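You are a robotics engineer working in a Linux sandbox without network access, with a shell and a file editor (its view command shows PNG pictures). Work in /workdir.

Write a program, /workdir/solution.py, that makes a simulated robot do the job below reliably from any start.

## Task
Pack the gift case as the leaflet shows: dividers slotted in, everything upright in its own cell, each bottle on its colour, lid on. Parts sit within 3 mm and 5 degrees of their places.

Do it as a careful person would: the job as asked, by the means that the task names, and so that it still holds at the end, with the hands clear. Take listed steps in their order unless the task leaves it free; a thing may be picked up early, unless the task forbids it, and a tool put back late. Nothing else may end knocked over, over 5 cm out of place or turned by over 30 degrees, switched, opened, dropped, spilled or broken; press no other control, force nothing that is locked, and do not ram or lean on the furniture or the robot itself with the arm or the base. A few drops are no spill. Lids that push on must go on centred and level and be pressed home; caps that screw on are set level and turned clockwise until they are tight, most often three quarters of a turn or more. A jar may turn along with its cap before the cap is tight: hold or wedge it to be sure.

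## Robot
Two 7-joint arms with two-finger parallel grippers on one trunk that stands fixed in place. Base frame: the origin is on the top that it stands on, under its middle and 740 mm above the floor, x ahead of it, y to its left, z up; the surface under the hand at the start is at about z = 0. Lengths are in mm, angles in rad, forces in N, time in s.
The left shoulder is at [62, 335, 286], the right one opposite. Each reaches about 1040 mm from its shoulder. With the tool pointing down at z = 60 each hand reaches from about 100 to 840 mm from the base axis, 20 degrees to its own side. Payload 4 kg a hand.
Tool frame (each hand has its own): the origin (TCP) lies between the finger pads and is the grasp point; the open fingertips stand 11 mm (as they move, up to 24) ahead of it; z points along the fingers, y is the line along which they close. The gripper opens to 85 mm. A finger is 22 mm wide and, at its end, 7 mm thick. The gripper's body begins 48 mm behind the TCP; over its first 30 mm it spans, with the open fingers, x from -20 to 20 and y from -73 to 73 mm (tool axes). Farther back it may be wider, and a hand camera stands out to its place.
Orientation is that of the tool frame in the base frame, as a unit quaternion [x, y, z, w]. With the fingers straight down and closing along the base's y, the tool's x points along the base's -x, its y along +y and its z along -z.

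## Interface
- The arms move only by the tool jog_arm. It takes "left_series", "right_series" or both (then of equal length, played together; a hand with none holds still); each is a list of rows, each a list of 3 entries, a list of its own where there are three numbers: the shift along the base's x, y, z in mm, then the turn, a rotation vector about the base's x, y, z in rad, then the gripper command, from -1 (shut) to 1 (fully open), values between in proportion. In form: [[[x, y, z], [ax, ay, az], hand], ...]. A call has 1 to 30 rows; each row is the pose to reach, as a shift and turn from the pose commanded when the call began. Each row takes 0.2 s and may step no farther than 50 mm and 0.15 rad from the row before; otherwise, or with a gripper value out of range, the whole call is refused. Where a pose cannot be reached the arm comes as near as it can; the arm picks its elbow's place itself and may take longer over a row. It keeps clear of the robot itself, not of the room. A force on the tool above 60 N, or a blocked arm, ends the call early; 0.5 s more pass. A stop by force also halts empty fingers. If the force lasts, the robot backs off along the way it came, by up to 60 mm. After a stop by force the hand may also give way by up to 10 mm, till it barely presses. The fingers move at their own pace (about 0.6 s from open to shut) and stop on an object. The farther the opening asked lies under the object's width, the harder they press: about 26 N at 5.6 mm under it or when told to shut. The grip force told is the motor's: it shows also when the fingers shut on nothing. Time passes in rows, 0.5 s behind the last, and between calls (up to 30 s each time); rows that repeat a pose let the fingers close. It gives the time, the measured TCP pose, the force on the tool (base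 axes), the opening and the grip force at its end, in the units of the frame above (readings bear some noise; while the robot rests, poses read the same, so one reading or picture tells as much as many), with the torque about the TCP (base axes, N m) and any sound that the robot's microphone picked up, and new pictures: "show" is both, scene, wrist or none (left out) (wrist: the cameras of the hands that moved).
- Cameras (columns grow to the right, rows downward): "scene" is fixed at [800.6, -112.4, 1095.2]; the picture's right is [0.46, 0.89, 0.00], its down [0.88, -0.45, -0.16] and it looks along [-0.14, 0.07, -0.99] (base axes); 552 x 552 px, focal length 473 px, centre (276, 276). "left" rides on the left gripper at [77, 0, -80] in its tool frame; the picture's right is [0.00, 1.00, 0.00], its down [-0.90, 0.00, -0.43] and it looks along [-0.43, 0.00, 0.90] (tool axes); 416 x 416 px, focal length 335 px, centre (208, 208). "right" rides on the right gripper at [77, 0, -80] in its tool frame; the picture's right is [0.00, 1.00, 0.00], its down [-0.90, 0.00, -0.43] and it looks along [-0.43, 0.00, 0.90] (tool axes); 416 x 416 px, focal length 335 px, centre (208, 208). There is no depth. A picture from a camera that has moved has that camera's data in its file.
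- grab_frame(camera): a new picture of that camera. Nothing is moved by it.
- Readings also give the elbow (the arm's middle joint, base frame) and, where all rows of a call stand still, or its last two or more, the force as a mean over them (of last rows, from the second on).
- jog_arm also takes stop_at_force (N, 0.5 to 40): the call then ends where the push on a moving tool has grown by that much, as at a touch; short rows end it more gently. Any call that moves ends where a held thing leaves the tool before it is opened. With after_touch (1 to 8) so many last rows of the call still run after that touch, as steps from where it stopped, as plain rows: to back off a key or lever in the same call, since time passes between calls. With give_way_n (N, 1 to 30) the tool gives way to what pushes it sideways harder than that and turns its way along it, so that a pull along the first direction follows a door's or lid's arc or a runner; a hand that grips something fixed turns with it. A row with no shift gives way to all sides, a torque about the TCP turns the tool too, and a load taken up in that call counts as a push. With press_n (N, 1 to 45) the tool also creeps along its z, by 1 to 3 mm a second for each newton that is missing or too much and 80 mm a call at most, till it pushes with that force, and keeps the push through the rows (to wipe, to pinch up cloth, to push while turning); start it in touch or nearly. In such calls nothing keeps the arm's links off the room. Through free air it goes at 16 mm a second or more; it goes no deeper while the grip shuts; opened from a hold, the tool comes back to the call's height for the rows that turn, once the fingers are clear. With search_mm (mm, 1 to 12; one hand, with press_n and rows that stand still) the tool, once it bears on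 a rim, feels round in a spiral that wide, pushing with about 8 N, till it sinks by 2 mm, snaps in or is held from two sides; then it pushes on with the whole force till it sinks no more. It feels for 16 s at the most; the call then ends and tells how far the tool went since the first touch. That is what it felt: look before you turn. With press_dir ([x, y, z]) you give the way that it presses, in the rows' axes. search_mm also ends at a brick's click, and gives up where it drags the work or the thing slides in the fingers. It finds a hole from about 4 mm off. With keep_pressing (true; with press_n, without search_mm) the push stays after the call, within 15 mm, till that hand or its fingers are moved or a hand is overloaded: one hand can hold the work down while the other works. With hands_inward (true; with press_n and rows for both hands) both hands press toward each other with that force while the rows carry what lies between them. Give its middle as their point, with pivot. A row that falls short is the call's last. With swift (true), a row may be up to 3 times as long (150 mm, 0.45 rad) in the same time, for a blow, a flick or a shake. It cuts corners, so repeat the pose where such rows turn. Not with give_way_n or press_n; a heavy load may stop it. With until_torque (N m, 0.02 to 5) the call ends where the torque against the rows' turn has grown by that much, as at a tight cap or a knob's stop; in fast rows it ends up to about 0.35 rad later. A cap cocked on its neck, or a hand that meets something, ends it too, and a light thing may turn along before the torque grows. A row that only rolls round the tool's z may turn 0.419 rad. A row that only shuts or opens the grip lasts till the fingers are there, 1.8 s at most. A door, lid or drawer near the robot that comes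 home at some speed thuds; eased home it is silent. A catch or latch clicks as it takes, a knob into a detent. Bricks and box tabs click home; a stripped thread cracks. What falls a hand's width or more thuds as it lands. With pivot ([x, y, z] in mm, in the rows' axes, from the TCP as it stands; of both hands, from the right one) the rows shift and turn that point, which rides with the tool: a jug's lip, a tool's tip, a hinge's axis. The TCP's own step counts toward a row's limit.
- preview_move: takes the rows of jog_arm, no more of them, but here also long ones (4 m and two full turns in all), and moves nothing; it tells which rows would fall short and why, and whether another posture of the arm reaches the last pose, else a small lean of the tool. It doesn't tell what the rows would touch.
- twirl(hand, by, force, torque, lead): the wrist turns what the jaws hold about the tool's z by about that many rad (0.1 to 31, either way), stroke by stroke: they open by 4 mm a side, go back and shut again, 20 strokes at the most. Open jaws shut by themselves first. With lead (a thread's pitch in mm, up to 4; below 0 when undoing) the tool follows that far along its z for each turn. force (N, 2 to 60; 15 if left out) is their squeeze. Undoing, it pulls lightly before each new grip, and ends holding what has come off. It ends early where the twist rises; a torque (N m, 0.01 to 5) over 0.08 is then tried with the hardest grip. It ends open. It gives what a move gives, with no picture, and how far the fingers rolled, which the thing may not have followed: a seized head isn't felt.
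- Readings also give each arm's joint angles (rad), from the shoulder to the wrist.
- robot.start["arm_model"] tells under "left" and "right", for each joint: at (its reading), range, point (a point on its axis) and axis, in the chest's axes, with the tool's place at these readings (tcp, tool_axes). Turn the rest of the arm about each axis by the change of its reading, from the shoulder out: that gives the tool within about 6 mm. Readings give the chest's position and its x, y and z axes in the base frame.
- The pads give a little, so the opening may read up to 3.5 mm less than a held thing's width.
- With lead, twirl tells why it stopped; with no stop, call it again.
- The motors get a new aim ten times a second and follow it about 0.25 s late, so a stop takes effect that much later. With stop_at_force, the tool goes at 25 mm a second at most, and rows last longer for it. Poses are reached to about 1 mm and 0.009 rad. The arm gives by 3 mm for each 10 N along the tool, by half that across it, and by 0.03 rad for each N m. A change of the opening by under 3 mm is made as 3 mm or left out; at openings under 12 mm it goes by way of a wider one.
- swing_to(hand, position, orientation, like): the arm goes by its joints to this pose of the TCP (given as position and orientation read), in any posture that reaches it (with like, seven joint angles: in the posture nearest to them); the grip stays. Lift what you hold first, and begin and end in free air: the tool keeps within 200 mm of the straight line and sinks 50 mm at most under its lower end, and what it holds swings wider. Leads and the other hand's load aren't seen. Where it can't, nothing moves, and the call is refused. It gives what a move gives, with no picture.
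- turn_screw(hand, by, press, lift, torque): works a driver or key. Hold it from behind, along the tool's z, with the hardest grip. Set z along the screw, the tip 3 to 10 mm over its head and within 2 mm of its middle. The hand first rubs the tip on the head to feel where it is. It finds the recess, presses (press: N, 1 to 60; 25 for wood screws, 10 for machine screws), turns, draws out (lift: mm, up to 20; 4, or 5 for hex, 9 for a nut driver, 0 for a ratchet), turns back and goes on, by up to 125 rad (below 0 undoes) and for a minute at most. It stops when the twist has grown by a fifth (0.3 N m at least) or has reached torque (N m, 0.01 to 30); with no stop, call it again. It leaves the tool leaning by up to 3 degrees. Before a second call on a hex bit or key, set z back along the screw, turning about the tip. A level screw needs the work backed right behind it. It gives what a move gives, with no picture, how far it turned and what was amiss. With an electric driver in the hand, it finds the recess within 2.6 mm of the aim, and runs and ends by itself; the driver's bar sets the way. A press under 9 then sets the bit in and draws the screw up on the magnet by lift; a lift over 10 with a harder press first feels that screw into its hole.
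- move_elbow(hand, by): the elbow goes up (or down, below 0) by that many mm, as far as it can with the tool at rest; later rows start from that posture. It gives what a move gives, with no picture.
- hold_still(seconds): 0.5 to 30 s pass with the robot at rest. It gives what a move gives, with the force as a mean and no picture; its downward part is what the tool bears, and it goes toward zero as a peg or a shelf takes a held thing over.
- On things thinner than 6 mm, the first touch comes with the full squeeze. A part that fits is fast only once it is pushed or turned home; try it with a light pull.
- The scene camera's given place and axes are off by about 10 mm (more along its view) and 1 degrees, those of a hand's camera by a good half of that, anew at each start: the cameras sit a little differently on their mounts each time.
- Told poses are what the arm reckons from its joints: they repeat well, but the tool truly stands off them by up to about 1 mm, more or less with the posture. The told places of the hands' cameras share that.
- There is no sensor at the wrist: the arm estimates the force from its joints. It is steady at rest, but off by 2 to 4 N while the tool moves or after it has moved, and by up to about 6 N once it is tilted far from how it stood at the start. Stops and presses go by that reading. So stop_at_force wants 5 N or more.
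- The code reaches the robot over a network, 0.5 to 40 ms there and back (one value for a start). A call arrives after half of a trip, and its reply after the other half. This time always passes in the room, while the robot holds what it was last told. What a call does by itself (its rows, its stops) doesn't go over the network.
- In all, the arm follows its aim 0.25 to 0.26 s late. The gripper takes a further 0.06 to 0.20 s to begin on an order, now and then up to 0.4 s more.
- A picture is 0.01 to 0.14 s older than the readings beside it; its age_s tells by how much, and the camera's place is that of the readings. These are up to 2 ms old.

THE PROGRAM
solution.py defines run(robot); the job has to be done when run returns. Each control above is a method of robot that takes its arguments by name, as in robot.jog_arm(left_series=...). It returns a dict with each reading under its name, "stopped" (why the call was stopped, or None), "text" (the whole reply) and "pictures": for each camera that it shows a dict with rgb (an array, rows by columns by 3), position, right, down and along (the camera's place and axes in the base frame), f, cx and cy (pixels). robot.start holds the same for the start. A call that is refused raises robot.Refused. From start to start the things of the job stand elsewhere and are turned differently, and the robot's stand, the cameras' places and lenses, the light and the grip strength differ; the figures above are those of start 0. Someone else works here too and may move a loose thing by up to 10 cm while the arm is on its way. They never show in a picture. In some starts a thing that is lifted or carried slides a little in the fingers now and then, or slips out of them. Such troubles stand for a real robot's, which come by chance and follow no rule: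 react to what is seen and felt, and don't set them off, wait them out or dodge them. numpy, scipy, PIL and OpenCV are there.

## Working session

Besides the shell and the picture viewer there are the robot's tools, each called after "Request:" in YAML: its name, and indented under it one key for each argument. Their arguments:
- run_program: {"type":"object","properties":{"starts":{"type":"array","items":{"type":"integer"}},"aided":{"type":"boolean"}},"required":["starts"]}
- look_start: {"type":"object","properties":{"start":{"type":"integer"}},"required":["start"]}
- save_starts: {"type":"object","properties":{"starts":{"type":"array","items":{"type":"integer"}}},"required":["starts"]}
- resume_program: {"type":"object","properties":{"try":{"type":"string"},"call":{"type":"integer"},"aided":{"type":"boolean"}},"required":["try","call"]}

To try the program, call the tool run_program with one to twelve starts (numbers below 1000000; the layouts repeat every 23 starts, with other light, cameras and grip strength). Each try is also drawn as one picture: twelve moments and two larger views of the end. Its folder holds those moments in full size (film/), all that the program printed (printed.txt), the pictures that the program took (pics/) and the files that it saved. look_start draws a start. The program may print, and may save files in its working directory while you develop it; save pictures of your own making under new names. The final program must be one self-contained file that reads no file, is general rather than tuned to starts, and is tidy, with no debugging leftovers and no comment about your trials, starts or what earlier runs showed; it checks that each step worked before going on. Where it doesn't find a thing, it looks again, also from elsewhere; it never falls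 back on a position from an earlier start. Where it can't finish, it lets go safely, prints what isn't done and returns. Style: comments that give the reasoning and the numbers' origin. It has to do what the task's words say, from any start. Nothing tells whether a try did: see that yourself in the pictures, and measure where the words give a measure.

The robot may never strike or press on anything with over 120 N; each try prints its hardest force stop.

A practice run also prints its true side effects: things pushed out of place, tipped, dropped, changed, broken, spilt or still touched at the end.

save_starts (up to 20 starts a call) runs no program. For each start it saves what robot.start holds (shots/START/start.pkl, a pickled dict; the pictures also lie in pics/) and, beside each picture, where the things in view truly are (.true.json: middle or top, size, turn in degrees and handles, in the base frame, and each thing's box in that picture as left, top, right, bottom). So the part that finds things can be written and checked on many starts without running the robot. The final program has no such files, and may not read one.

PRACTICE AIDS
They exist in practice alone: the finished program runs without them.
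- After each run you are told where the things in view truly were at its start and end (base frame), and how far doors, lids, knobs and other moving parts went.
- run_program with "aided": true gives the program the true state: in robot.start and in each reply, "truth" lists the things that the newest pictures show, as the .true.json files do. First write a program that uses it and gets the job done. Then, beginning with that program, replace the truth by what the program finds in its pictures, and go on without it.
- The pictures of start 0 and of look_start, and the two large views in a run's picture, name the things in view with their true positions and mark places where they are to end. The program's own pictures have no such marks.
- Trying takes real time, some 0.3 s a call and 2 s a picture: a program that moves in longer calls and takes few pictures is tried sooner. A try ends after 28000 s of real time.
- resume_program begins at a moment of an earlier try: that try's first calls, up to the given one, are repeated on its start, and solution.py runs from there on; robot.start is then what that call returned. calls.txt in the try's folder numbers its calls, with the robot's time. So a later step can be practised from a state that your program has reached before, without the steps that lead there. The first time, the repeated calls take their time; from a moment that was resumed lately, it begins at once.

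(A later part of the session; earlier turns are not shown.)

```bash
cd /workdir; cat src/10_geometry.py src/20_shapes.py src/25_parts.py
```

```text
import numpy as np
import cv2
from scipy.optimize import linear_sum_assignment
from scipy.spatial.transform import Rotation

# ------------------------------------------------------------------------------------------
# Poses: 4 x 4 matrices, in mm and rad
# ------------------------------------------------------------------------------------------

UP = np.array([0.0, 0.0, 1.0])


def pose(place=(0, 0, 0), turn=(0, 0, 0)):
    """A pose from a place and a turn, given as a rotation vector or a matrix."""
    turn = np.array(turn, float)
    result = np.eye(4)
    result[:3, :3] = turn if turn.ndim == 2 else cv2.Rodrigues(turn)[0]
    result[:3, 3] = place
    return result


def upright(x, y, z=0.0, yaw=0.0):
    return pose((x, y, z), (0, 0, yaw))


def inverse(frame):
    return pose(-frame[:3, 3] @ frame[:3, :3], frame[:3, :3].T)


def carry(frame, points):
    """Points given in a frame, expressed in that frame's parent."""
    return np.asarray(points, float) @ frame[:3, :3].T + frame[:3, 3]


def place_of(frame):
    return frame[:3, 3].copy()


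def yaw_of(frame):
    return np.arctan2(frame[1, 0], frame[0, 0])


def turn_between(start, end):
    """The rotation vector, in base axes, that turns one frame's axes into the other's."""
    return Rotation.from_matrix(end[:3, :3] @ start[:3, :3].T).as_rotvec()


def raised(frame, by):
    return pose(by * UP) @ frame


def wrap(angle, period=2 * np.pi):
    return (angle + period / 2) % period - period / 2


def unit(vectors):
    return vectors / (np.linalg.norm(vectors, axis=-1, keepdims=True) + 1e-12)


# ------------------------------------------------------------------------------------------
# Shapes: the edges that a camera can see of a thing, and the solids that hide other edges
# ------------------------------------------------------------------------------------------

def line(start, end, step=3.0):
    """Samples along an edge: rows of a point and the edge's direction there."""
    start, end = np.array(start, float), np.array(end, float)
    count = max(2, round(np.linalg.norm(end - start) / step))
    points = start + np.outer((np.arange(count) + 0.5) / count, end - start)
    return np.hstack([points, np.tile(unit(end - start), (count, 1))])


def circle(x, y, z, radius, count=32):
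    angle = np.arange(count) * 2 * np.pi / count
    cos, sin = np.cos(angle), np.sin(angle)
    return np.c_[x + radius * cos, y + radius * sin, 0 * cos + z, -sin, cos, 0 * cos]


def rectangle(half_x, half_y, z, step=3.0):
    corners = [(-half_x, -half_y, z), (half_x, -half_y, z), (half_x, half_y, z), (-half_x, half_y, z)]
    return np.vstack([line(corners[k - 1], corners[k], step) for k in range(4)])


def moved(frame, edges):
    return np.hstack([carry(frame, edges[:, :3]), edges[:, 3:] @ frame[:3, :3].T])


class Box:
    """A solid between two corners of a frame."""

    def __init__(self, low, high, frame=np.eye(4)):
        self.low, self.high, self.frame = np.minimum(low, high), np.maximum(low, high), frame

    def within(self, frame):
        return Box(self.low, self.high, frame @ self.frame)

    def span(self, start, step):
        """Where lines start + t * step, in the box's own frame, enter and leave it."""
        step = np.where(abs(step) < 1e-9, 1e-9, step)
        one, other = (self.low - start) / step, (self.high - start) / step
        return np.minimum(one, other).max(1), np.maximum(one, other).min(1)

    def hides(self, points, eye):
        """Whether the lines from points to an eye run through the solid for more than a graze."""
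        own = inverse(self.frame)
        start = carry(own, points)
        enter, leave = self.span(start, unit(carry(own, eye) - start))
        return np.minimum(leave, np.linalg.norm(points - eye, axis=1)) - np.maximum(enter, 0) > 1.0


class Cylinder(Box):
    """A solid round a frame's z axis."""

    def __init__(self, radius, bottom, top, frame=np.eye(4)):
        super().__init__((-radius, -radius, bottom), (radius, radius, top), frame)

    def within(self, frame):
        return Cylinder(self.high[0], self.low[2], self.high[2], frame @ self.frame)

    def span(self, start, step):
        enter, leave = super().span(start, step)
        a = (step[:, :2] ** 2).sum(1) + 1e-12
        middle = -(start[:, :2] * step[:, :2]).sum(1) / a
        square = middle ** 2 - ((start[:, :2] ** 2).sum(1) - self.high[0] ** 2) / a
        half = np.sqrt(np.maximum(square, 0))
        return np.maximum(enter, middle - half), np.minimum(leave, middle + half)


class Shape:
    """A rigid thing in its own frame. Its `outline` edges are rounded or faint, so they count
    only where they stand out against the background."""

    def __init__(self, edges, solids=(), outline=()):
        self.edges, self.solids = np.vstack([*edges, *outline]), list(solids)
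        self.outline = np.arange(len(self.edges)) >= sum(map(len, edges))

    def within(self, frame):
        edges = moved(frame, self.edges)
        return Shape([edges[~self.outline]], [solid.within(frame) for solid in self.solids],
                     [edges[self.outline]])

    def __add__(self, other):
        return Shape([self.edges[~self.outline], other.edges[~other.outline]], self.solids + other.solids,
                     [self.edges[self.outline], other.edges[other.outline]])

    def shows(self, eye):
        """Which edges count from a viewpoint that is given in the shape's frame."""
        shown = np.ones(len(self.edges), bool)
        points = self.edges[self.outline, :3]
        for solid in self.solids if len(points) else ():
            shown[self.outline] &= ~solid.hides(points, 2 * points - eye)
        return shown


# ------------------------------------------------------------------------------------------
# The parts. Sizes in mm are measured on the parts themselves. Each part's frame lies in the
# middle of its foot, with x along its length and z up.
# ------------------------------------------------------------------------------------------

MAT = 8.0       # the top of the mat that everything stands on
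FLOOR = 6.0     # the case's floor, above its foot
SHOULDER = 28.0  # the step that the lid comes to rest on
RIM = 50.0
PITCH = 45.0    # from cell to cell
CROSSINGS = PITCH * np.array([-1.5, -0.5, 0.5, 1.5])  # the short dividers' places along the case
DIVIDER_HEIGHT = 56.0
SIDES = (-1, 1)


def split(half, gaps, clear):
    """The stretches of -half..half that stay `clear` away from each gap."""
    ends = [-half, *[gap + side * clear for gap in gaps for side in SIDES], half]
    return list(zip(ends[::2], ends[1::2]))


def case_shape(dots):
    """Inner walls 222 x 87 with grooves 3.8 wide, a bevelled rim, a lip of 237 x 102 that takes
    the lid, and a body of 244 x 109."""
    edges = [*dots, rectangle(111, 43.5, FLOOR, 6)]
    solids = [Box((-122, -54.5, 0), (122, 54.5, FLOOR - 0.5))]
    for side in SIDES:
        for offset in (-1.9, 1.9):
            feet = [(x + offset, side * 43.5) for x in CROSSINGS] + [(side * 111, offset)]
            edges += [line((*foot, FLOOR + 3), (*foot, RIM - 6), 4) for foot in feet]
        for inner, outer, top in ((0, 11, SHOULDER), (0, 7.3, RIM - 9), (0, 5.2, RIM - 3), (1.1, 5.2, RIM - 0.5)):
            solids += [Box((-111 - outer, side * (43.5 + inner), 0), (111 + outer, side * (43.5 + outer), top)),
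                       Box((side * (111 + inner), -43.5 - outer, 0), (side * (111 + outer), 43.5 + outer, top))]
    outline = [rectangle(111 + out, 43.5 + out, z, 4)
               for out, z in ((5.2, RIM - 0.5), (7.3, RIM - 9), (10.9, SHOULDER), (10.9, 0))]
    return Shape(edges, solids, outline)


def divider_shape(half, slots, slots_up):
    """A board 3 thick. Its slots are 3.8 wide and reach half way; on their side all corners
    are tapered over 6 mm, which the edges leave out."""
    top = DIVIDER_HEIGHT
    slotted, plain, inward = (top, 0, -1) if slots_up else (0, top, 1)
    edges = []
    for y in (-1.5, 1.5):
        edges.append(line((-half, y, plain), (half, y, plain)))
        edges += [line((a, y, slotted), (b, y, slotted)) for a, b in split(half - 3, slots, 5)]
        edges += [line((side * half, y, plain), (side * half, y, slotted + 6 * inward), 2) for side in SIDES]
        edges += [line((x + side * 1.9, y, top / 2), (x + side * 1.9, y, slotted + 6 * inward))
                  for x in slots for side in SIDES]
    edges += [line((side * half, -1, plain), (side * half, 1, plain)) for side in SIDES]
    return Shape(edges, [Box((-half, -1.5, 0), (half, 1.5, top))])


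def lid_shape():
    """A box of 244 x 109 x 78, with a handle of 70 x 14 x 18 whose edges are rounded."""
    corners = [line((a * 122, b * 54.5, 0), (a * 122, b * 54.5, 78)) for a in SIDES for b in SIDES]
    return Shape([rectangle(122, 54.5, 78), rectangle(122, 54.5, 0), *corners],
                 [Box((-122, -54.5, 0), (122, 54.5, 78)), Box((-35, -7, 78), (35, 7, 96))])


class Thing:
    """Something on the mat. `marks` are the level edges that it is searched by, and `half` is
    half the size of its footprint."""

    proof = 0.5   # the share of its edges that must be found for it to count as seen
    frame = None  # where it was last seen


class Case(Thing):
    """The case with what is packed in it. Bottles hide its dots, but the dividers' tops stay in sight."""

    name, half = "case", np.array([122, 54.5])
    proof = 0.65  # in its grain, even a wrong pose finds half of the edges

    def __init__(self, parts):
        self.parts = parts
        self.dots = {part: circle(*place_of(part.seat), 15.7) for part in parts
                     if isinstance(part, Item) and part.name != "measure"}
        self.empty = case_shape(self.dots.values())

    @property
    def shape(self):
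        return sum((Shape([part.top], part.shape.solids).within(part.seat) for part in self.parts if part.packed),
                   self.empty)

    @property
    def marks(self):
        return np.vstack([rectangle(114, 46.5, RIM, 2), *[dot for part, dot in self.dots.items() if not part.packed],
                          *[moved(part.seat, part.top) for part in self.parts if part.packed]])


class Part(Thing):
    """A thing to pack. Heights of its foot count from its seat, which is a pose in the case."""

    depth = 16     # from its top down to the fingertips
    release = 0    # the height that it is lowered to before the fingers let go
    push = 10      # N; well above the 2 to 4 N by which the force reading errs
    aim = 0.6      # how closely it is lined up: a cell leaves a bottle 1.5 mm a side
    swing = 0.04   # how far it is apt to pivot between the fingers
    top = np.zeros((0, 6))  # the edges that it adds to the case's
    packed = False

    def __init__(self, name, shape, marks, half, seat):
        self.name, self.shape, self.seat = name, shape, seat
        self.marks, self.half = np.vstack(marks), np.array(half, float)

    def facing(self, frame, yaw):
        """The same pose or its half turn, whichever has its x axis nearer to a yaw."""
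        return frame @ upright(0, 0, 0, np.pi * np.round((yaw - yaw_of(frame)) / np.pi))


class Divider(Part):
    height, width, opening = DIVIDER_HEIGHT, 3, 14  # the lid may stand just 25 mm from a divider
    aim = 0.35                                      # the grooves leave it 0.5 mm at each end
    entry, entered = RIM - FLOOR, RIM - FLOOR - 6   # it first meets the case; it is in the grooves

    def __init__(self, name, half, slots, slots_up, seat):
        marks = [line((-half, y, self.height), (half, y, self.height), 2) for y in (-1.5, 1.5)]
        # Crosswise marks beyond the ends count against an edge that runs on.
        marks += [line((side * x, -2, self.height), (side * x, 2, self.height), 1.5)
                  for side in SIDES for x in np.arange(half, half + 12, 3)]
        super().__init__(name, divider_shape(half, slots, slots_up), marks, (half, 1.5), seat)
        self.top = self.shape.edges[self.shape.edges[:, 2] == self.height]


class LongDivider(Divider):
    def __init__(self):
        super().__init__("long divider", 113.5, CROSSINGS, True, upright(0, 0, FLOOR))


class ShortDivider(Divider):
    """It is held right over the crossing, so the fingertips must stop above the long divider.
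    From there it slides down its grooves."""

    entry, release = DIVIDER_HEIGHT, Part.depth + 1

    def __init__(self, number, x):
        super().__init__(f"short divider {number}", 46, [0], False, upright(x, 0, FLOOR, np.pi / 2))


class Item(Part):
    """A bottle, the tube or the measure, as a stack of cylinders (radius, bottom, top). All three
    end in a top of 28 mm: a cap or cork with a chamfer of 1 mm, or the measure's sharp rim."""

    width, opening = 28, 40
    entry, entered = DIVIDER_HEIGHT, RIM - FLOOR - 6
    swing = 0.008  # it hangs plumb under the grip

    def __init__(self, name, column, row, stack, colours, hollow=False):
        self.height, self.colours = stack[-1][2] + 1, colours
        top = [circle(0, 0, self.height - 0.3, radius) for radius in (11.5, 14.5)] if hollow else [
            circle(0, 0, self.height - 0.5, 13.7)]
        outline = [circle(0, 0, z, radius, 48) for radius, low, high in stack
                   for z in np.linspace(low, high, round((high - low) / 3) + 1)]
        solids = [Cylinder(radius - 0.1, low, high) for radius, low, high in stack]
        super().__init__(name, Shape(top, [*solids, Cylinder(10, 0, self.height - 1)], outline),
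                         [circle(0, 0, self.height, 14, 64)], (stack[0][0],) * 2,
                         upright(column * PITCH, row * PITCH / 2, FLOOR))

    def facing(self, frame, yaw):
        return upright(*place_of(frame), yaw)


class Lid(Part):
    height, width, opening = 96, 14, 36
    entry, entered = RIM - SHOULDER, RIM - SHOULDER - 6
    proof = 0.7              # the open case alone bears out half of its edges
    release, push = -10, 20  # it is pressed home; the arm gives by 6 mm under that force

    def __init__(self):
        super().__init__("lid", lid_shape(), [rectangle(122, 54.5, 78), rectangle(35, 7, 94, 1)], (122, 54.5),
                         upright(0, 0, SHOULDER))


def leaflet():
    """The parts in the leaflet's order. Row 1 is the one with the black dot. The colours are
    those of an item's side and of its top in an evenly exposed picture."""
    parts = [LongDivider()] + [ShortDivider(k + 1, x) for k, x in enumerate(CROSSINGS)]
    parts += [Item("measure", 0, -1, [(18, 0, 1), (14.5, 69, 85)], [(86, 88, 90), (200, 200, 200)], True),
              Item("recipe tube", 0, 1, [(16.6, 1, 67), (14, 72, 89)], [(30, 30, 30), (210, 175, 130)])]
    parts += [Item(name + " bottle", column, row, [(19.5, 4, 62), (14, 77, 93)], colours)
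              for name, column, row, *colours in (
                  ("green", 2, 1, (48, 78, 51), (100, 180, 120)),
                  ("yellow", 1, 1, (131, 118, 40), (250, 245, 115)),
                  ("orange", -1, 1, (160, 93, 46), (250, 165, 85)),
                  ("red", -2, 1, (106, 44, 46), (220, 92, 100)),
                  ("blue", 2, -1, (79, 91, 140), (135, 162, 245)),
                  ("purple", 1, -1, (73, 44, 71), (145, 90, 155)),
                  ("brown", -1, -1, (81, 57, 45), (168, 112, 90)),
                  ("cream", -2, -1, (134, 123, 106), (252, 248, 228)))]
    return parts + [Lid()]
```

```bash
cd /workdir; cat src/30_vision.py; cat dev.py devwrap.py sm.py mk.py ed.py; ls runs | tail -20
```

```text
# ------------------------------------------------------------------------------------------
# Vision: things are first searched for in top-down maps, then fitted edge by edge
# ------------------------------------------------------------------------------------------

# A hand camera's place in its tool frame as the robot's data sheet gives it (columns: the
# picture's right, its down, its line of sight). The true mount is calibrated at run time.
NOMINAL_MOUNT = pose((77, 0, -80), [[0, -0.9022, -0.4314], [1, 0, 0], [0, -0.4314, 0.9022]])


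def fingers(opening):
    """The fingers in the tool frame, with 2 mm to spare for the doubt about the mount."""
    tip = fingertip(opening) + 2
    inner = max(opening / 2 - 2, 0)
    return [box for side in (-1, 1) for box in (
        Box((-13, side * inner, -20), (13, side * (opening / 2 + 15), tip)),
        Box((-22, side * inner, -80), (22, side * (opening / 2 + 45), tip - 38)))]


def fingertip(opening):
    """How far the tips stand ahead of the TCP: 24 mm when shut, 11 mm when fully open."""
    return 24 - 13 * (opening / 85) ** 2


class View:
    """A hand camera's picture together with the pose that it was taken from."""

    def __init__(self, hand, reply):
        picture = reply["pictures"][hand.side]
        # The camera's axes are told with more digits than the tool's quaternion.
        axes = np.array([picture["right"], picture["down"], picture["along"]]).T
        self.tool = pose(reply[hand.side + "_position"],
                         Rotation.from_matrix(axes @ NOMINAL_MOUNT[:3, :3].T).as_matrix())
        self.hand = hand
        self.rgb = np.asarray(picture["rgb"], np.float32)
        # Exposure differs between cameras, so edges are judged at a common brightness.
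        gain = np.clip(128 / (self.rgb.mean() + 1), 0.7, 3.0)
        self.smooth = cv2.GaussianBlur(self.rgb * np.float32(gain), (0, 0), 0.7)
        self.focal = picture["f"]
        self.centre = np.array([picture["cx"], picture["cy"]]) - 0.5
        self.fingers = [box.within(self.tool) for box in fingers(reply[hand.side + "_width"])]

    @property
    def camera(self):
        return self.tool @ self.hand.mount

    def project(self, points, camera=None):
        camera = self.camera if camera is None else camera
        local = (points - camera[:3, 3]) @ camera[:3, :3]
        return local[..., :2] / np.maximum(local[..., 2:], 1.0) * self.focal + self.centre

    def sees(self, points, solids=(), camera=None):
        camera = self.camera if camera is None else camera
        pixels = self.project(points, camera)
        seen = ((pixels > 3) & (pixels < np.array(self.rgb.shape[1::-1]) - 4)).all(1)
        for solid in [*self.fingers, *solids]:
            if seen.any():
                seen[seen] = ~solid.hides(points[seen], camera[:3, 3])
        return seen

    def colours(self, points, solids=()):
        """The colours at those of the points that are in sight."""
        pixels = np.round(self.project(points[self.sees(points, solids)])).astype(int)
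        return self.rgb[pixels[:, 1], pixels[:, 0]]

    def find_edges(self, pixels, normals, reach):
        """For each pixel, the offset along its normal to the best edge within reach (NaN: none)."""
        step = 0.25
        offsets = np.arange(-reach - 1, reach + 1 + step / 2, step)
        profile = 0
        for aside in (-1.2, 0, 1.2):  # three parallel lines average the grain out
            start = pixels + aside * normals[:, ::-1] * (1, -1)
            grid = (start[:, None] + offsets[:, None] * normals[:, None]).astype(np.float32)
            profile = profile + cv2.remap(self.smooth, grid, None, cv2.INTER_CUBIC,
                                          borderMode=cv2.BORDER_REPLICATE) / 3
        slope = np.linalg.norm(profile[:, 4:] - profile[:, :-4], axis=2)  # per pixel
        offsets = offsets[4:-4]
        before, here, after = slope[:, :-4], slope[:, 2:-2], slope[:, 4:]
        peak = (here >= slope[:, 1:-3]) & (here >= slope[:, 3:-1]) & (here > 5)  # grain stays under 5
        merit = peak * here / (here + 15) * np.exp(-0.7 * (offsets / reach) ** 2)
        rows, best = np.arange(len(pixels)), merit.argmax(1)
        a, b, c = before[rows, best], here[rows, best], after[rows, best]
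        fine = np.clip(step * (c - a) / np.maximum(2 * b - a - c, 1e-6), -step, step)
        return np.where(peak[rows, best], offsets[best] + fine, np.nan)


class Fit:
    """Fits parameters so that shapes' edges fall on the edges in pictures.

    `stage(x)` lists what is to be matched as (view, camera pose, shape, shape's pose). `doubt`
    is the standard deviation of each parameter about its start value. The search along each
    edge's normal narrows through `reaches` (pixels), and stray edges are weighted down.
    """

    def __init__(self, stage, start, doubt, reaches, solids=()):
        start, doubt = np.array(start, float), np.array(doubt, float)
        self.stage, self.x = stage, start.copy()
        for reach in reaches:
            self.match(reach, solids)
            for _ in range(3):
                miss = self.misses(self.x)
                slopes = np.array([self.misses(self.x + 1e-3 * d) - miss for d in np.diag(doubt)]) * 1e3
                # Neighbouring samples err alike, so each counts as no better than 0.6 px.
                weighted = slopes / (1 + (3.5 * miss / reach) ** 2) ** 2 / max(0.6, reach / 3) ** 2
                normal = weighted @ slopes.T + np.eye(len(doubt))
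                self.x = self.x - doubt * np.linalg.solve(
                    normal, weighted @ miss + (self.x - start) / doubt)
        self.match(2.0, solids)
        hits = np.split(abs(self.misses(self.x)) < 0.9, np.cumsum([len(m[0]) for m in self.matches])[:-1])
        self.hits = np.array([hit.sum() for hit in hits])

    def match(self, reach, solids):
        entries = self.stage(self.x)
        self.matches, self.in_sight = [], np.zeros(len(entries), int)
        for k, (view, camera, shape, frame) in enumerate(entries):
            blocking = [*solids] + [solid.within(where) for other, _, thing, where in entries
                                    if other is view for solid in thing.solids]
            edges = moved(frame, shape.edges)
            pixels = view.project(edges[:, :3], camera)
            along = view.project(edges[:, :3] + edges[:, 3:], camera) - pixels
            # An edge seen almost end on (under 0.25 px a mm) has no usable direction.
            chosen = np.flatnonzero(shape.shows(carry(inverse(frame), camera[:3, 3]))
                                    & (np.linalg.norm(along, axis=1) > 0.25))
            chosen = chosen[view.sees(edges[chosen, :3], blocking, camera)]
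            normals = unit(along[chosen, ::-1] * (1, -1))
            offsets = view.find_edges(pixels[chosen], normals, reach) if len(chosen) else np.zeros(0)
            found = ~np.isnan(offsets)
            targets = pixels[chosen] + offsets[:, None] * normals
            self.matches.append((shape.edges[chosen[found], :3], targets[found], normals[found]))
            self.in_sight[k] = len(chosen)

    def misses(self, x):
        return np.concatenate([
            ((view.project(carry(frame, points), camera) - targets) * normals).sum(1)
            for (view, camera, _, frame), (points, targets, normals) in zip(self.stage(x), self.matches)])

    def support(self, entries=slice(None)):
        """The share of the edges in sight that the pictures bear out; 0 with too few in sight."""
        in_sight = self.in_sight[entries].sum()
        return self.hits[entries].sum() / in_sight if in_sight >= 12 else 0.0

    def least_support(self, entries):
        """The same for the worst of those entries that have a fair number of edges in sight."""
        return min([hits / count for hits, count in zip(self.hits[entries], self.in_sight[entries]) if count >= 60],
                   default=self.support(entries))


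class EdgeMaps:
    """Several pictures' edges, laid on level planes over the table and averaged.

    Edges that lie in such a plane fall on each other, while all others smear out. A cell holds
    strength and direction as (cos 2a, sin 2a), so that light-dark and dark-light count alike.
    Edges are taken at every mm, and then pooled in cells of 2 mm.
    """

    def __init__(self, views, blur):
        self.views, self.blur, self.planes = views, blur, {}
        self.fine = np.stack(np.meshgrid(np.arange(260.0, 780), np.arange(-600.0, 680), indexing="ij"), -1)
        self.grid = self.fine[::2, ::2]
        self.free = np.ones(self.grid.shape[:2], bool)

    def plane(self, z):
        if z not in self.planes:
            size = self.fine.shape[:2]
            points = np.dstack([self.fine, np.full(size, z)])
            coarse = points[2::4, 2::4]
            total, count = np.zeros((*size, 2), np.float32), np.zeros(size, np.float32)
            for view in self.views:
                seen = view.sees(coarse.reshape(-1, 3)).reshape(coarse.shape[:2])
                if not seen.any():
                    continue
                seen = cv2.resize(cv2.erode(seen.astype(np.float32), np.ones((2, 2))), size[::-1])
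                x, y, width, height = cv2.boundingRect((seen > 0).astype(np.uint8))
                window = np.s_[max(y - 2, 0):y + height + 2, max(x - 2, 0):x + width + 2]
                flat = cv2.remap(view.smooth, view.project(points[window]).astype(np.float32), None,
                                 cv2.INTER_LINEAR, borderMode=cv2.BORDER_REPLICATE)
                gx, gy = np.gradient(flat, axis=(0, 1))
                doubled = np.dstack([(gx * gx - gy * gy).sum(2), 2 * (gx * gy).sum(2)])
                strength = np.linalg.norm(doubled, axis=2, keepdims=True)
                total[window] += seen[window][..., None] * doubled / (strength + 8.0 ** 2)  # half at 8 levels a mm
                count += seen
            self.planes[z] = cv2.GaussianBlur(total / (count[..., None] + 0.3), (0, 0), self.blur)[::2, ::2]
        return self.planes[z]

    def score(self, edges, yaw):
        """How well a thing's level edges match, from -1 to 1, if it stands on the mat in each cell."""
        edges = moved(upright(0, 0, MAT, yaw), edges)
        half = np.ceil(abs(edges[:, :2]).max(0) / 2).astype(int)
        total = 0
        for z in np.unique(edges[:, 2]):
            level = edges[edges[:, 2] == z]
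            stencil = np.zeros((*(2 * half + 1), 2), np.float32)
            cells = np.round(level[:, :2] / 2).astype(int) + half
            np.add.at(stencil, tuple(cells.T),
                      np.c_[level[:, 4] ** 2 - level[:, 3] ** 2, -2 * level[:, 3] * level[:, 4]])
            padded = np.pad(self.plane(z), [(half[0],) * 2, (half[1],) * 2, (0, 0)])
            total = total + cv2.matchTemplate(padded, stencil, cv2.TM_CCORR)
        return total / len(edges)

    def occupy(self, thing):
        """Keeps later searches 12 mm clear of a thing's footprint."""
        own = (self.grid - place_of(thing.frame)[:2]) @ thing.frame[:2, :2]
        self.free &= (abs(own) > thing.half + 12).any(2)

    def matches(self, edges, yaws, count, apart):
        """Yields the best matches as (score, pose), best first and `apart` mm from each other."""
        best, best_yaw = np.full(self.free.shape, -1.0), np.zeros(self.free.shape)
        for yaw in yaws:
            score = self.score(edges, yaw)
            best_yaw[score > best] = yaw
            best = np.maximum(best, score)
        for _ in range(count):
            best[~self.free] = -1
            cell = np.unravel_index(best.argmax(), best.shape)
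            yield best[cell], upright(*self.grid[cell], MAT, best_yaw[cell])
            best[np.linalg.norm(self.grid - self.grid[cell], axis=2) < apart] = -1
import glob,pickle,time,sys
exec(''.join(open(f).read() for f in sorted(glob.glob('/workdir/src/*.py'))))
from ld import load
def LOG(*a):
    if VERB: print(*a)
VERB=[1]
from sh import mont
np.set_printoptions(precision=2,suppress=True,linewidth=200)
class H:
    def __init__(s,side): s.side=side; s.mount=NOMINAL_MOUNT.copy()
def draw(view,shapes,scale=2,camera=None,solids=()):
    im=cv2.resize(view.rgb.astype(np.uint8),None,fx=scale,fy=scale,interpolation=cv2.INTER_CUBIC)
    sol=[*solids]+[s for sh in shapes for s in sh.solids]
    for sh,col in zip(shapes,[(0,255,255),(255,0,255),(0,255,0),(255,0,0),(0,0,255)]*9):
        P=sh.edges[:,:3]; P=P[view.sees(P,sol,camera)]
        for u in view.project(P,camera): cv2.circle(im,tuple(np.round(((u+.5)*scale-.5)*16).astype(int)),12,col,-1,cv2.LINE_AA,4)
    return im
from ld import rec,pics
NAMES={'measure':'bar measure','recipe tube':'recipe tube','green bottle':'mint','yellow bottle':'lemon','orange bottle':'ginger','red bottle':'cherry','blue bottle':'lavender','purple bottle':'elder','brown bottle':'cinnamon','cream bottle':'vanilla','lid':'lid','long divider':'long'}
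def truth(start):
    import json
    T=[]
    for c in ('scene','left','right'): T+=json.load(open(f'/workdir/shots/{start%23}/pics/000_{c}.true.json'))['things']
    return T
def draw(view,shapes,scale=2,camera=None,solids=()):
    camera=view.camera if camera is None else camera
    im=cv2.resize(view.rgb.astype(np.uint8),None,fx=scale,fy=scale,interpolation=cv2.INTER_CUBIC)
    sol=[*solids]+[s for sh in shapes for s in sh.solids]
    for sh,col in zip(shapes,[(0,255,255),(255,0,255),(0,255,0),(255,0,0),(0,0,255)]*9):
        P=sh.edges[sh.shows(camera[:3,3]),:3]; P=P[view.sees(P,sol,camera)]
        for u in view.project(P,camera): cv2.circle(im,tuple(np.round(((u+.5)*scale-.5)*16).astype(int)),12,col,-1,cv2.LINE_AA,4)
    return im
class Lazy:
    def __init__(s,d,hs): s.d=d; s.hands=hs
    def __getitem__(s,i): return View(*s.d[i])
    def keys(s): return s.d.keys()
def replay(run):
    """hands with calibrated mounts, and views by call number"""
    import re
    R=rec(run); hs={s:H(s) for s in('left','right')}
    for l in open(f'/workdir/runs/{run}/log.txt'):
        if l.startswith('calibrate'):
            g=[np.array(a.split(),float) for a in re.findall(r'\[([^\]]*)\]',l)]; hs[l.split()[1]].mount=NOMINAL_MOUNT@pose(g[1],g[2]/1e3); C=g[0]
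    return R,Lazy({i:(hs[s],o) for i,s,o in pics(R)},hs),C
def crop(im,view,point,size,scale=2):
    u=((view.project(np.array([point],float))[0]+.5)*scale).astype(int); im=np.pad(im,((size,size),(size,size),(0,0)))
    return im[u[1]+size//2:u[1]+size//2+size,u[0]+size//2:u[0]+size//2+size]

_RP={}
def sights(run):
    if run not in _RP: _RP.clear(); _RP[run]=replay(run)
    return pickle.load(open(f'/workdir/runs/{run}/sights.pkl','rb')),_RP[run][1]
def bench_at(d):
    b=Bench(); b.case.frame=d['state']['case'].copy()
    for p,(f,k) in zip(b.parts,d['state']['parts']): p.frame,p.packed=f,k
    return b,b.parts[d['part']]

# ---------------- development wrapper ----------------
import pickle as _pk, time as _tm, traceback as _tb
np.set_printoptions(precision=2,suppress=True,linewidth=220)
_LOGF=open('log.txt','w'); _REC=[]
def LOG(*a): print(*a,file=_LOGF,flush=True)
class _Rec:
    def __init__(s,r): s._r=r; s.start=r.start; s.Refused=r.Refused; s.n=0; _REC.append(('start',{},dict(r.start)))
    def __getattr__(s,name):
        f=getattr(s._r,name)
        def g(**kw):
            s.n+=1
            try: o=f(**kw)
            except Exception as e: LOG('#%d'%s.n,name,'REFUSED',e); _REC.append((name,kw,None)); raise
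            _REC.append((name,kw,{k:v for k,v in o.items() if k!='text'}))
            side=kw.get('hand') or ('left' if 'left_series' in kw else 'right')
            extra=[k+':'+str(o[k])[:60] for k in o if 'reach' in k or 'sound' in k or 'short' in k or 'heard' in k]
            if side+'_position' in o: LOG('  #%d'%s.n,name[:3],side[0],o['t'],len(kw.get(side+'_series',[])),o[side+'_position'],'F',o[side+'_force'],'w',o[side+'_width'],{k:v for k,v in kw.items() if k in('stop_at_force','show','press_n')} or '',(o['stopped'] or '')[:90],*extra)
            return o
        return g
_run=run
def run(robot):
    try: _run(_Rec(robot))
    except Exception: LOG(_tb.format_exc()); raise
    finally: _pk.dump(_REC,open('rec.pkl','wb'))
import sys,re,numpy as np
np.set_printoptions(precision=1,suppress=True,linewidth=200)
def arr(l,k=0): return np.array(re.findall(r'\[([^\]]*)\]',l)[k].replace(',',' ').split(),float)
for run in sys.argv[1:]:
    print('##',run)
    for blk in open(f'runs/{run}/log.txt').read().split('=== pack ')[1:]:
        L=blk.split('\n'); S=[arr(l) for l in L if l.startswith('sight')]; N=[arr(l,1) for l in L if l.startswith('sight')]
        rf=[float(re.findall(r'\] ([\d.]+) \[',l)[-1]) for l in L if l.startswith('refit')]
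        g=lambda key:[l for l in L if l.strip().startswith(key)]
        held=[arr(l,1) for l in g('foot')]
        print(f'{L[0][:15]:15}','rf',min(rf,default=0),'n',len(S),'sup',*(np.round(np.min(S,0),2) if S else []),'edges',*(np.min(N,0).astype(int) if S else []),'B'*len(g('BLOCKED')),
              'held',*(held[-1:]),'down',*[arr(l)[2].round(1) for l in g('down')],'seat',*[f"{arr(l)}{l.split('tilt')[1]}" for l in g('seated')])
import glob,sys
src=''.join(open(f).read() for f in sorted(glob.glob('/workdir/src/*.py')))
for f in sys.argv[1:]: src+='\n'+open(f).read()
open('/workdir/solution.py','w').write(src.rstrip()+'\n')
def sub(f,a,b):
    s=open(f).read(); assert a in s,(f,a); open(f,'w').write(s.replace(a,b,1))
def between(f,a,b,new):
    s=open(f).read(); i=s.index(a); j=s.index(b,i) if b else len(s); open(f,'w').write(s[:i]+new+s[j:])
P,V,B,Hd,J=['/workdir/src/'+n+'.py' for n in('25_parts','30_vision','35_bench','40_hand','50_job')]
010_start9
011_start2
012_start23
012_start24
013_start25
013_start26
013_start31
013_start41
014_start26
014_start29
014_start31
014_start41
015_start29
016_start29
017_start100
017_start101
017_start102
017_start103
017_start52
017_start64
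```

```bash
cd /workdir; python sm.py 017_start52 017_start64 017_start101; ls runs/017_start100 runs/017_start100/film
```

```text
## 017_start52
long divider    rf 0.18 n 0 sup edges  held down seat
long divider    rf 0.79 n 6 sup 0.93 0.79 0.98 0.81 edges 372 99 295 212  held [-7.9 -0.3 64.3] down -0.4 seat [ 1.  -0.2  0.5] 4
short divider 1 rf 0.92 n 4 sup 0.89 0.78 0.95 0.79 edges 297 94 342 97  held [ 1.2 -0.3 64.3] down 17.6 seat [ 0.1  0.3 -0.5] 3
short divider 2 rf 0.93 n 4 sup 0.96 0.83 0.96 0.79 edges 370 94 365 97  held [ 1.5 -0.3 64.5] down 17.1 seat [ 0.3 -0.1 -0.7] 1
short divider 3 rf 0.75 n 6 sup 0.98 0.81 0.95 0.76 edges 330 92 396 97  held [-0.1 -0.2 65.8] down 16.7 seat [ 0.6  0.  -0.7] 5
short divider 4 rf 0.91 n 5 sup 0.9 0.84 0.86 0.78 edges 255 92 419 95  held [ 0.8 -0.4 64.3] down 17.0 seat [-0.3  0.3 -0.9] 5
measure         rf 0.86 n 3 sup 0.9 0.8 edges 616 104  held [-0.3  0.1 93. ] down 0.2 seat [0.  0.5 0. ] 0
recipe tube     rf 0.58 n 3 sup 0.92 0.76 edges 562 131  held [-0.1  0.3 96.2] down 0.2 seat [0.1 0.7 0. ] 0
green bottle    rf 0.89 n 3 sup 0.89 0.93 edges 409 121  held [ 0.5  0.5 99.8] down 0.5 seat [-0.1  0.3  0. ] 0
yellow bottle   rf 0.87 n 3 sup 0.92 0.86 edges 496 122  held [  0.8   0.  101.8] down 0.8 seat [0.8 0.8 0. ] 0
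orange bottle   rf 0.88 n 3 sup 0.94 0.89 edges 436 121  held [ 1.8 -0.1 99.4] down 0.8 seat [-0.2  0.5  0. ] 0
red bottle      rf 0.85 n 3 sup 0.94 0.92 edges 343 119  held [-0.  -0.3 98.9] down 0.4 seat [-0.4  0.3  0. ] 0
blue bottle     rf 0.74 n 4 sup 0.91 0.8 edges 315 123  held [ -0.   -0.3 100.2] down 0.2 seat [-0.6 -0.1  0. ] 0
purple bottle   rf 0.76 n 3 sup 0.86 0.92 edges 367 121  held [ 0.7  0.  99.9] down 0.1 seat [0. 0. 0.] 0
brown bottle    rf 0.88 n 3 sup 0.91 0.92 edges 359 121  held [  0.5  -0.6 100.7] down 0.2 seat [-0.5  0.4  0. ] 0
cream bottle    rf 0.71 n 6 sup 0.8 0.83 edges 45 95 B held [-8.4  0.4 97.2] down 2.9 seat [-0.2  0.5  0. ] 0 [-0.3  0.1  0. ] 0 [0.2 0.5 0. ] 0 [0.4 0.2 0. ] 0 [1.  0.8 0. ] 0 [-0.9  0.6  0. ] 0 [-0.9  0.3  0. ] 0 [ 0.1 -0.6  0. ] 0 [ 0.7 -0.8  0. ] 0 [-0.7 -0.1  0. ] 0 [-0.3  0.8  0. ] 0
lid             rf 1.0 n 4 sup 0.0 0.97 0.97 0.97 edges 0 62 66 331  held [  0.8  -0.3 106.8] down -0.8 seat [-0.2  0.3 -0.8] 1
## 017_start64
long divider    rf 0.91 n 5 sup 0.93 0.51 0.97 0.94 edges 418 104 299 224  held [ 0.1  0.2 64.5] down 0.5 seat [-0.2  0.2 -1.1] 2
short divider 1 rf 0.91 n 4 sup 0.89 0.7 0.95 0.8 edges 298 94 353 99  held [ 0.3  0.6 64.2] down 17.0 seat [-0.8 -0.1  0.1] 9
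short divider 2 rf 0.84 n 4 sup 0.95 0.69 0.96 0.76 edges 405 92 369 99  held [-0.8  0.8 64. ] down 16.8 seat [-0.3 -0.3  0. ] 8
short divider 3 rf 0.91 n 4 sup 0.91 0.66 0.98 0.81 edges 449 95 397 99  held [-0.4  0.5 67.3] down 17.0 seat [-0.2 -0.5  0.1] 10
short divider 4 rf 0.86 n 6 sup 0.87 0.65 0.98 0.79 edges 333 92 428 100  held [-0.7  0.7 64. ] down 16.6 seat [-0.4 -0.   0.1] 3
measure         rf 0.86 n 3 sup 0.94 0.72 edges 668 104  held [-0.5 -0.3 92.1] down 0.7 seat [-0.3  0.2  0. ] 0
recipe tube     rf 0.75 n 3 sup 0.94 0.85 edges 606 132  held [ 0.3  0.1 95.6] down 0.8 seat [-0.9 -1.6  0. ] 0
green bottle    rf 0.77 n 3 sup 0.96 0.85 edges 429 82  held [  0.9   0.1 100.2] down 0.6 seat [-0.1  0.1  0. ] 0
yellow bottle   rf 0.89 n 3 sup 0.95 0.88 edges 513 84  held [ 1.2 -0.7 99.2] down 1.1 seat [ 0.2 -0.4  0. ] 0
orange bottle   rf 0.93 n 3 sup 0.95 0.88 edges 470 87  held [  1.5  -0.3 100.6] down 0.6 seat [-0.3  0.3  0. ] 0
red bottle      rf 0.87 n 3 sup 0.95 0.93 edges 369 81  held [  1.   -0.2 100.5] down 0.4 seat [ 0.4 -0.5  0. ] 0
blue bottle     rf 0.9 n 3 sup 0.92 0.95 edges 348 82  held [ 0.2 -0.6 99.4] down 0.6 seat [0.  0.1 0. ] 0
purple bottle   rf 0.84 n 3 sup 0.91 0.79 edges 410 87  held [  0.8   0.2 100.3] down -0.0 seat [ 0.3 -0.3  0. ] 0
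brown bottle    rf 0.88 n 3 sup 0.89 0.82 edges 334 122  held [  1.3  -0.2 100. ] down 0.5 seat [0.7 0.2 0. ] 0
cream bottle    rf 0.71 n 3 sup 0.95 0.89 edges 212 89  held [ 1.2 -0.3 99.8] down 0.8 seat [-0.5  0.4  0. ] 0 [-0.3  0.2  0. ] 0 [-0.2 -0.6  0. ] 0 [0.1 0.1 0. ] 0 [0.5 0.2 0. ] 0 [-0.4  0.4  0. ] 0 [-0.5 -0.2  0. ] 0 [ 0.9 -0.2  0. ] 0 [ 0.7 -0.5  0. ] 0 [-0.1 -0.1  0. ] 0 [-0.4  0.7  0. ] 0
lid             rf 0.01 n 0 sup edges  held down seat
lid             rf 0.96 n 4 sup 0.0 1.0 0.95 0.95 edges 0 67 66 356  held [  0.6   0.6 105.3] down -2.4 seat [ 0.3 -0.1 -2.4] 4
## 017_start101
long divider    rf 0.92 n 4 sup 0.92 1.0 0.96 0.85 edges 383 34 296 225  held [ 0.2  0.1 65.2] down 0.2 seat [ 0.1 -0.4  0.3] 5
short divider 1 rf 0.93 n 4 sup 0.94 0.99 0.79 0.75 edges 255 74 344 99  held [ 0.6 -0.2 64. ] down 16.8 seat [-0.6  0.3 -0.3] 6
short divider 2 rf 0.93 n 4 sup 0.98 0.96 0.81 0.64 edges 368 74 359 97  held [ 0.6 -0.1 64.6] down 15.9 seat [-0.5  0.1 -0.3] 1
short divider 3 rf 0.94 n 5 sup 0.98 0.96 0.81 0.73 edges 340 74 398 97  held [ 0.2 -0.2 64. ] down 17.0 seat [-0.2 -0.2 -0.5] 4
short divider 4 rf 0.93 n 4 sup 0.86 1.0 0.82 0.75 edges 270 74 424 99  held [ 0.8 -0.1 65. ] down 17.0 seat [ 0.5 -0.3 -0.3] 4
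measure         rf 0.88 n 3 sup 0.91 0.78 edges 663 99  held [ 0.1  0.5 92. ] down 0.3 seat [-0.7  0.9  0. ] 0
recipe tube     rf 0.66 n 3 sup 0.82 0.67 edges 621 118  held [ -5.1   0.1 120.1] down -0.4 seat [-2.4 -2.9  0. ] 0 [-1.6 -2.8  0. ] 0
recipe tube     rf 0.71 n 6 sup 0.86 0.82 edges 553 124 B held [ -2.6  -0.5 102. ] down 0.1 seat [ 1.6 -1.4  0. ] 0
green bottle    rf 0.84 n 3 sup 0.89 0.87 edges 401 119  held [ 0.7  0.2 99.8] down 0.8 seat [0.1 0.4 0. ] 0
yellow bottle   rf 0.81 n 4 sup 0.87 0.8 edges 467 118  held [ 1.1 -0.2 98.9] down 1.4 seat [1.  0.1 0. ] 0
orange bottle   rf 0.9 n 3 sup 0.9 0.86 edges 446 88  held [  1.6  -0.2 100. ] down 0.5 seat [-0.4  0.8  0. ] 0
red bottle      rf 0.84 n 3 sup 0.8 0.9 edges 377 123  held [ 0.6  0.4 99.5] down 1.2 seat [-0.1  0.4  0. ] 0
blue bottle     rf 0.78 n 3 sup 0.83 0.79 edges 360 122  held [ -0.4  -0.1 100.6] down 0.4 seat [-0.7 -0.1  0. ] 0
purple bottle   rf 0.74 n 3 sup 0.9 0.79 edges 430 122  held [  1.   -0.1 100.3] down 0.6 seat [-0.2 -0.2  0. ] 0
brown bottle    rf 0.89 n 3 sup 0.96 0.89 edges 345 90  held [  0.6   0.2 100.6] down -0.1 seat [-0.2 -0.8  0. ] 0
cream bottle    rf 0.76 n 9 sup 0.87 0.8 edges 193 126 BB held [ 0.5 -0.2 98.2] down 2.2 seat [0.4 0.5 0. ] 0 [-0.8  0.9  0. ] 0 [ 1.8 -1.2  0. ] 0 [0.5 0.3 0. ] 0 [0.9 0.2 0. ] 0 [-0.8  0.7  0. ] 0 [-0.7  0.9  0. ] 0 [ 0.  -0.2  0. ] 0 [ 0.4 -0.9  0. ] 0 [-0.4 -1.   0. ] 0 [-0.3  0.6  0. ] 0
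lid             rf 1.0 n 4 sup 0.0 1.0 0.93 0.94 edges 0 61 67 359  held [  0.1  -0.2 104.1] down -0.5 seat [ 0.4 -0.  -0.4] 3
runs/017_start100:
calls.txt
film
film.png
log.txt
pics
printed.txt
rec.pkl
solution.py

runs/017_start100/film:
00_0s.png
01_18s.png
02_41s.png
03_59s.png
04_86s.png
05_111s.png
06_173s.png
07_204s.png
08_240s.png
09_309s.png
10_412s.png
11_465s.png
```

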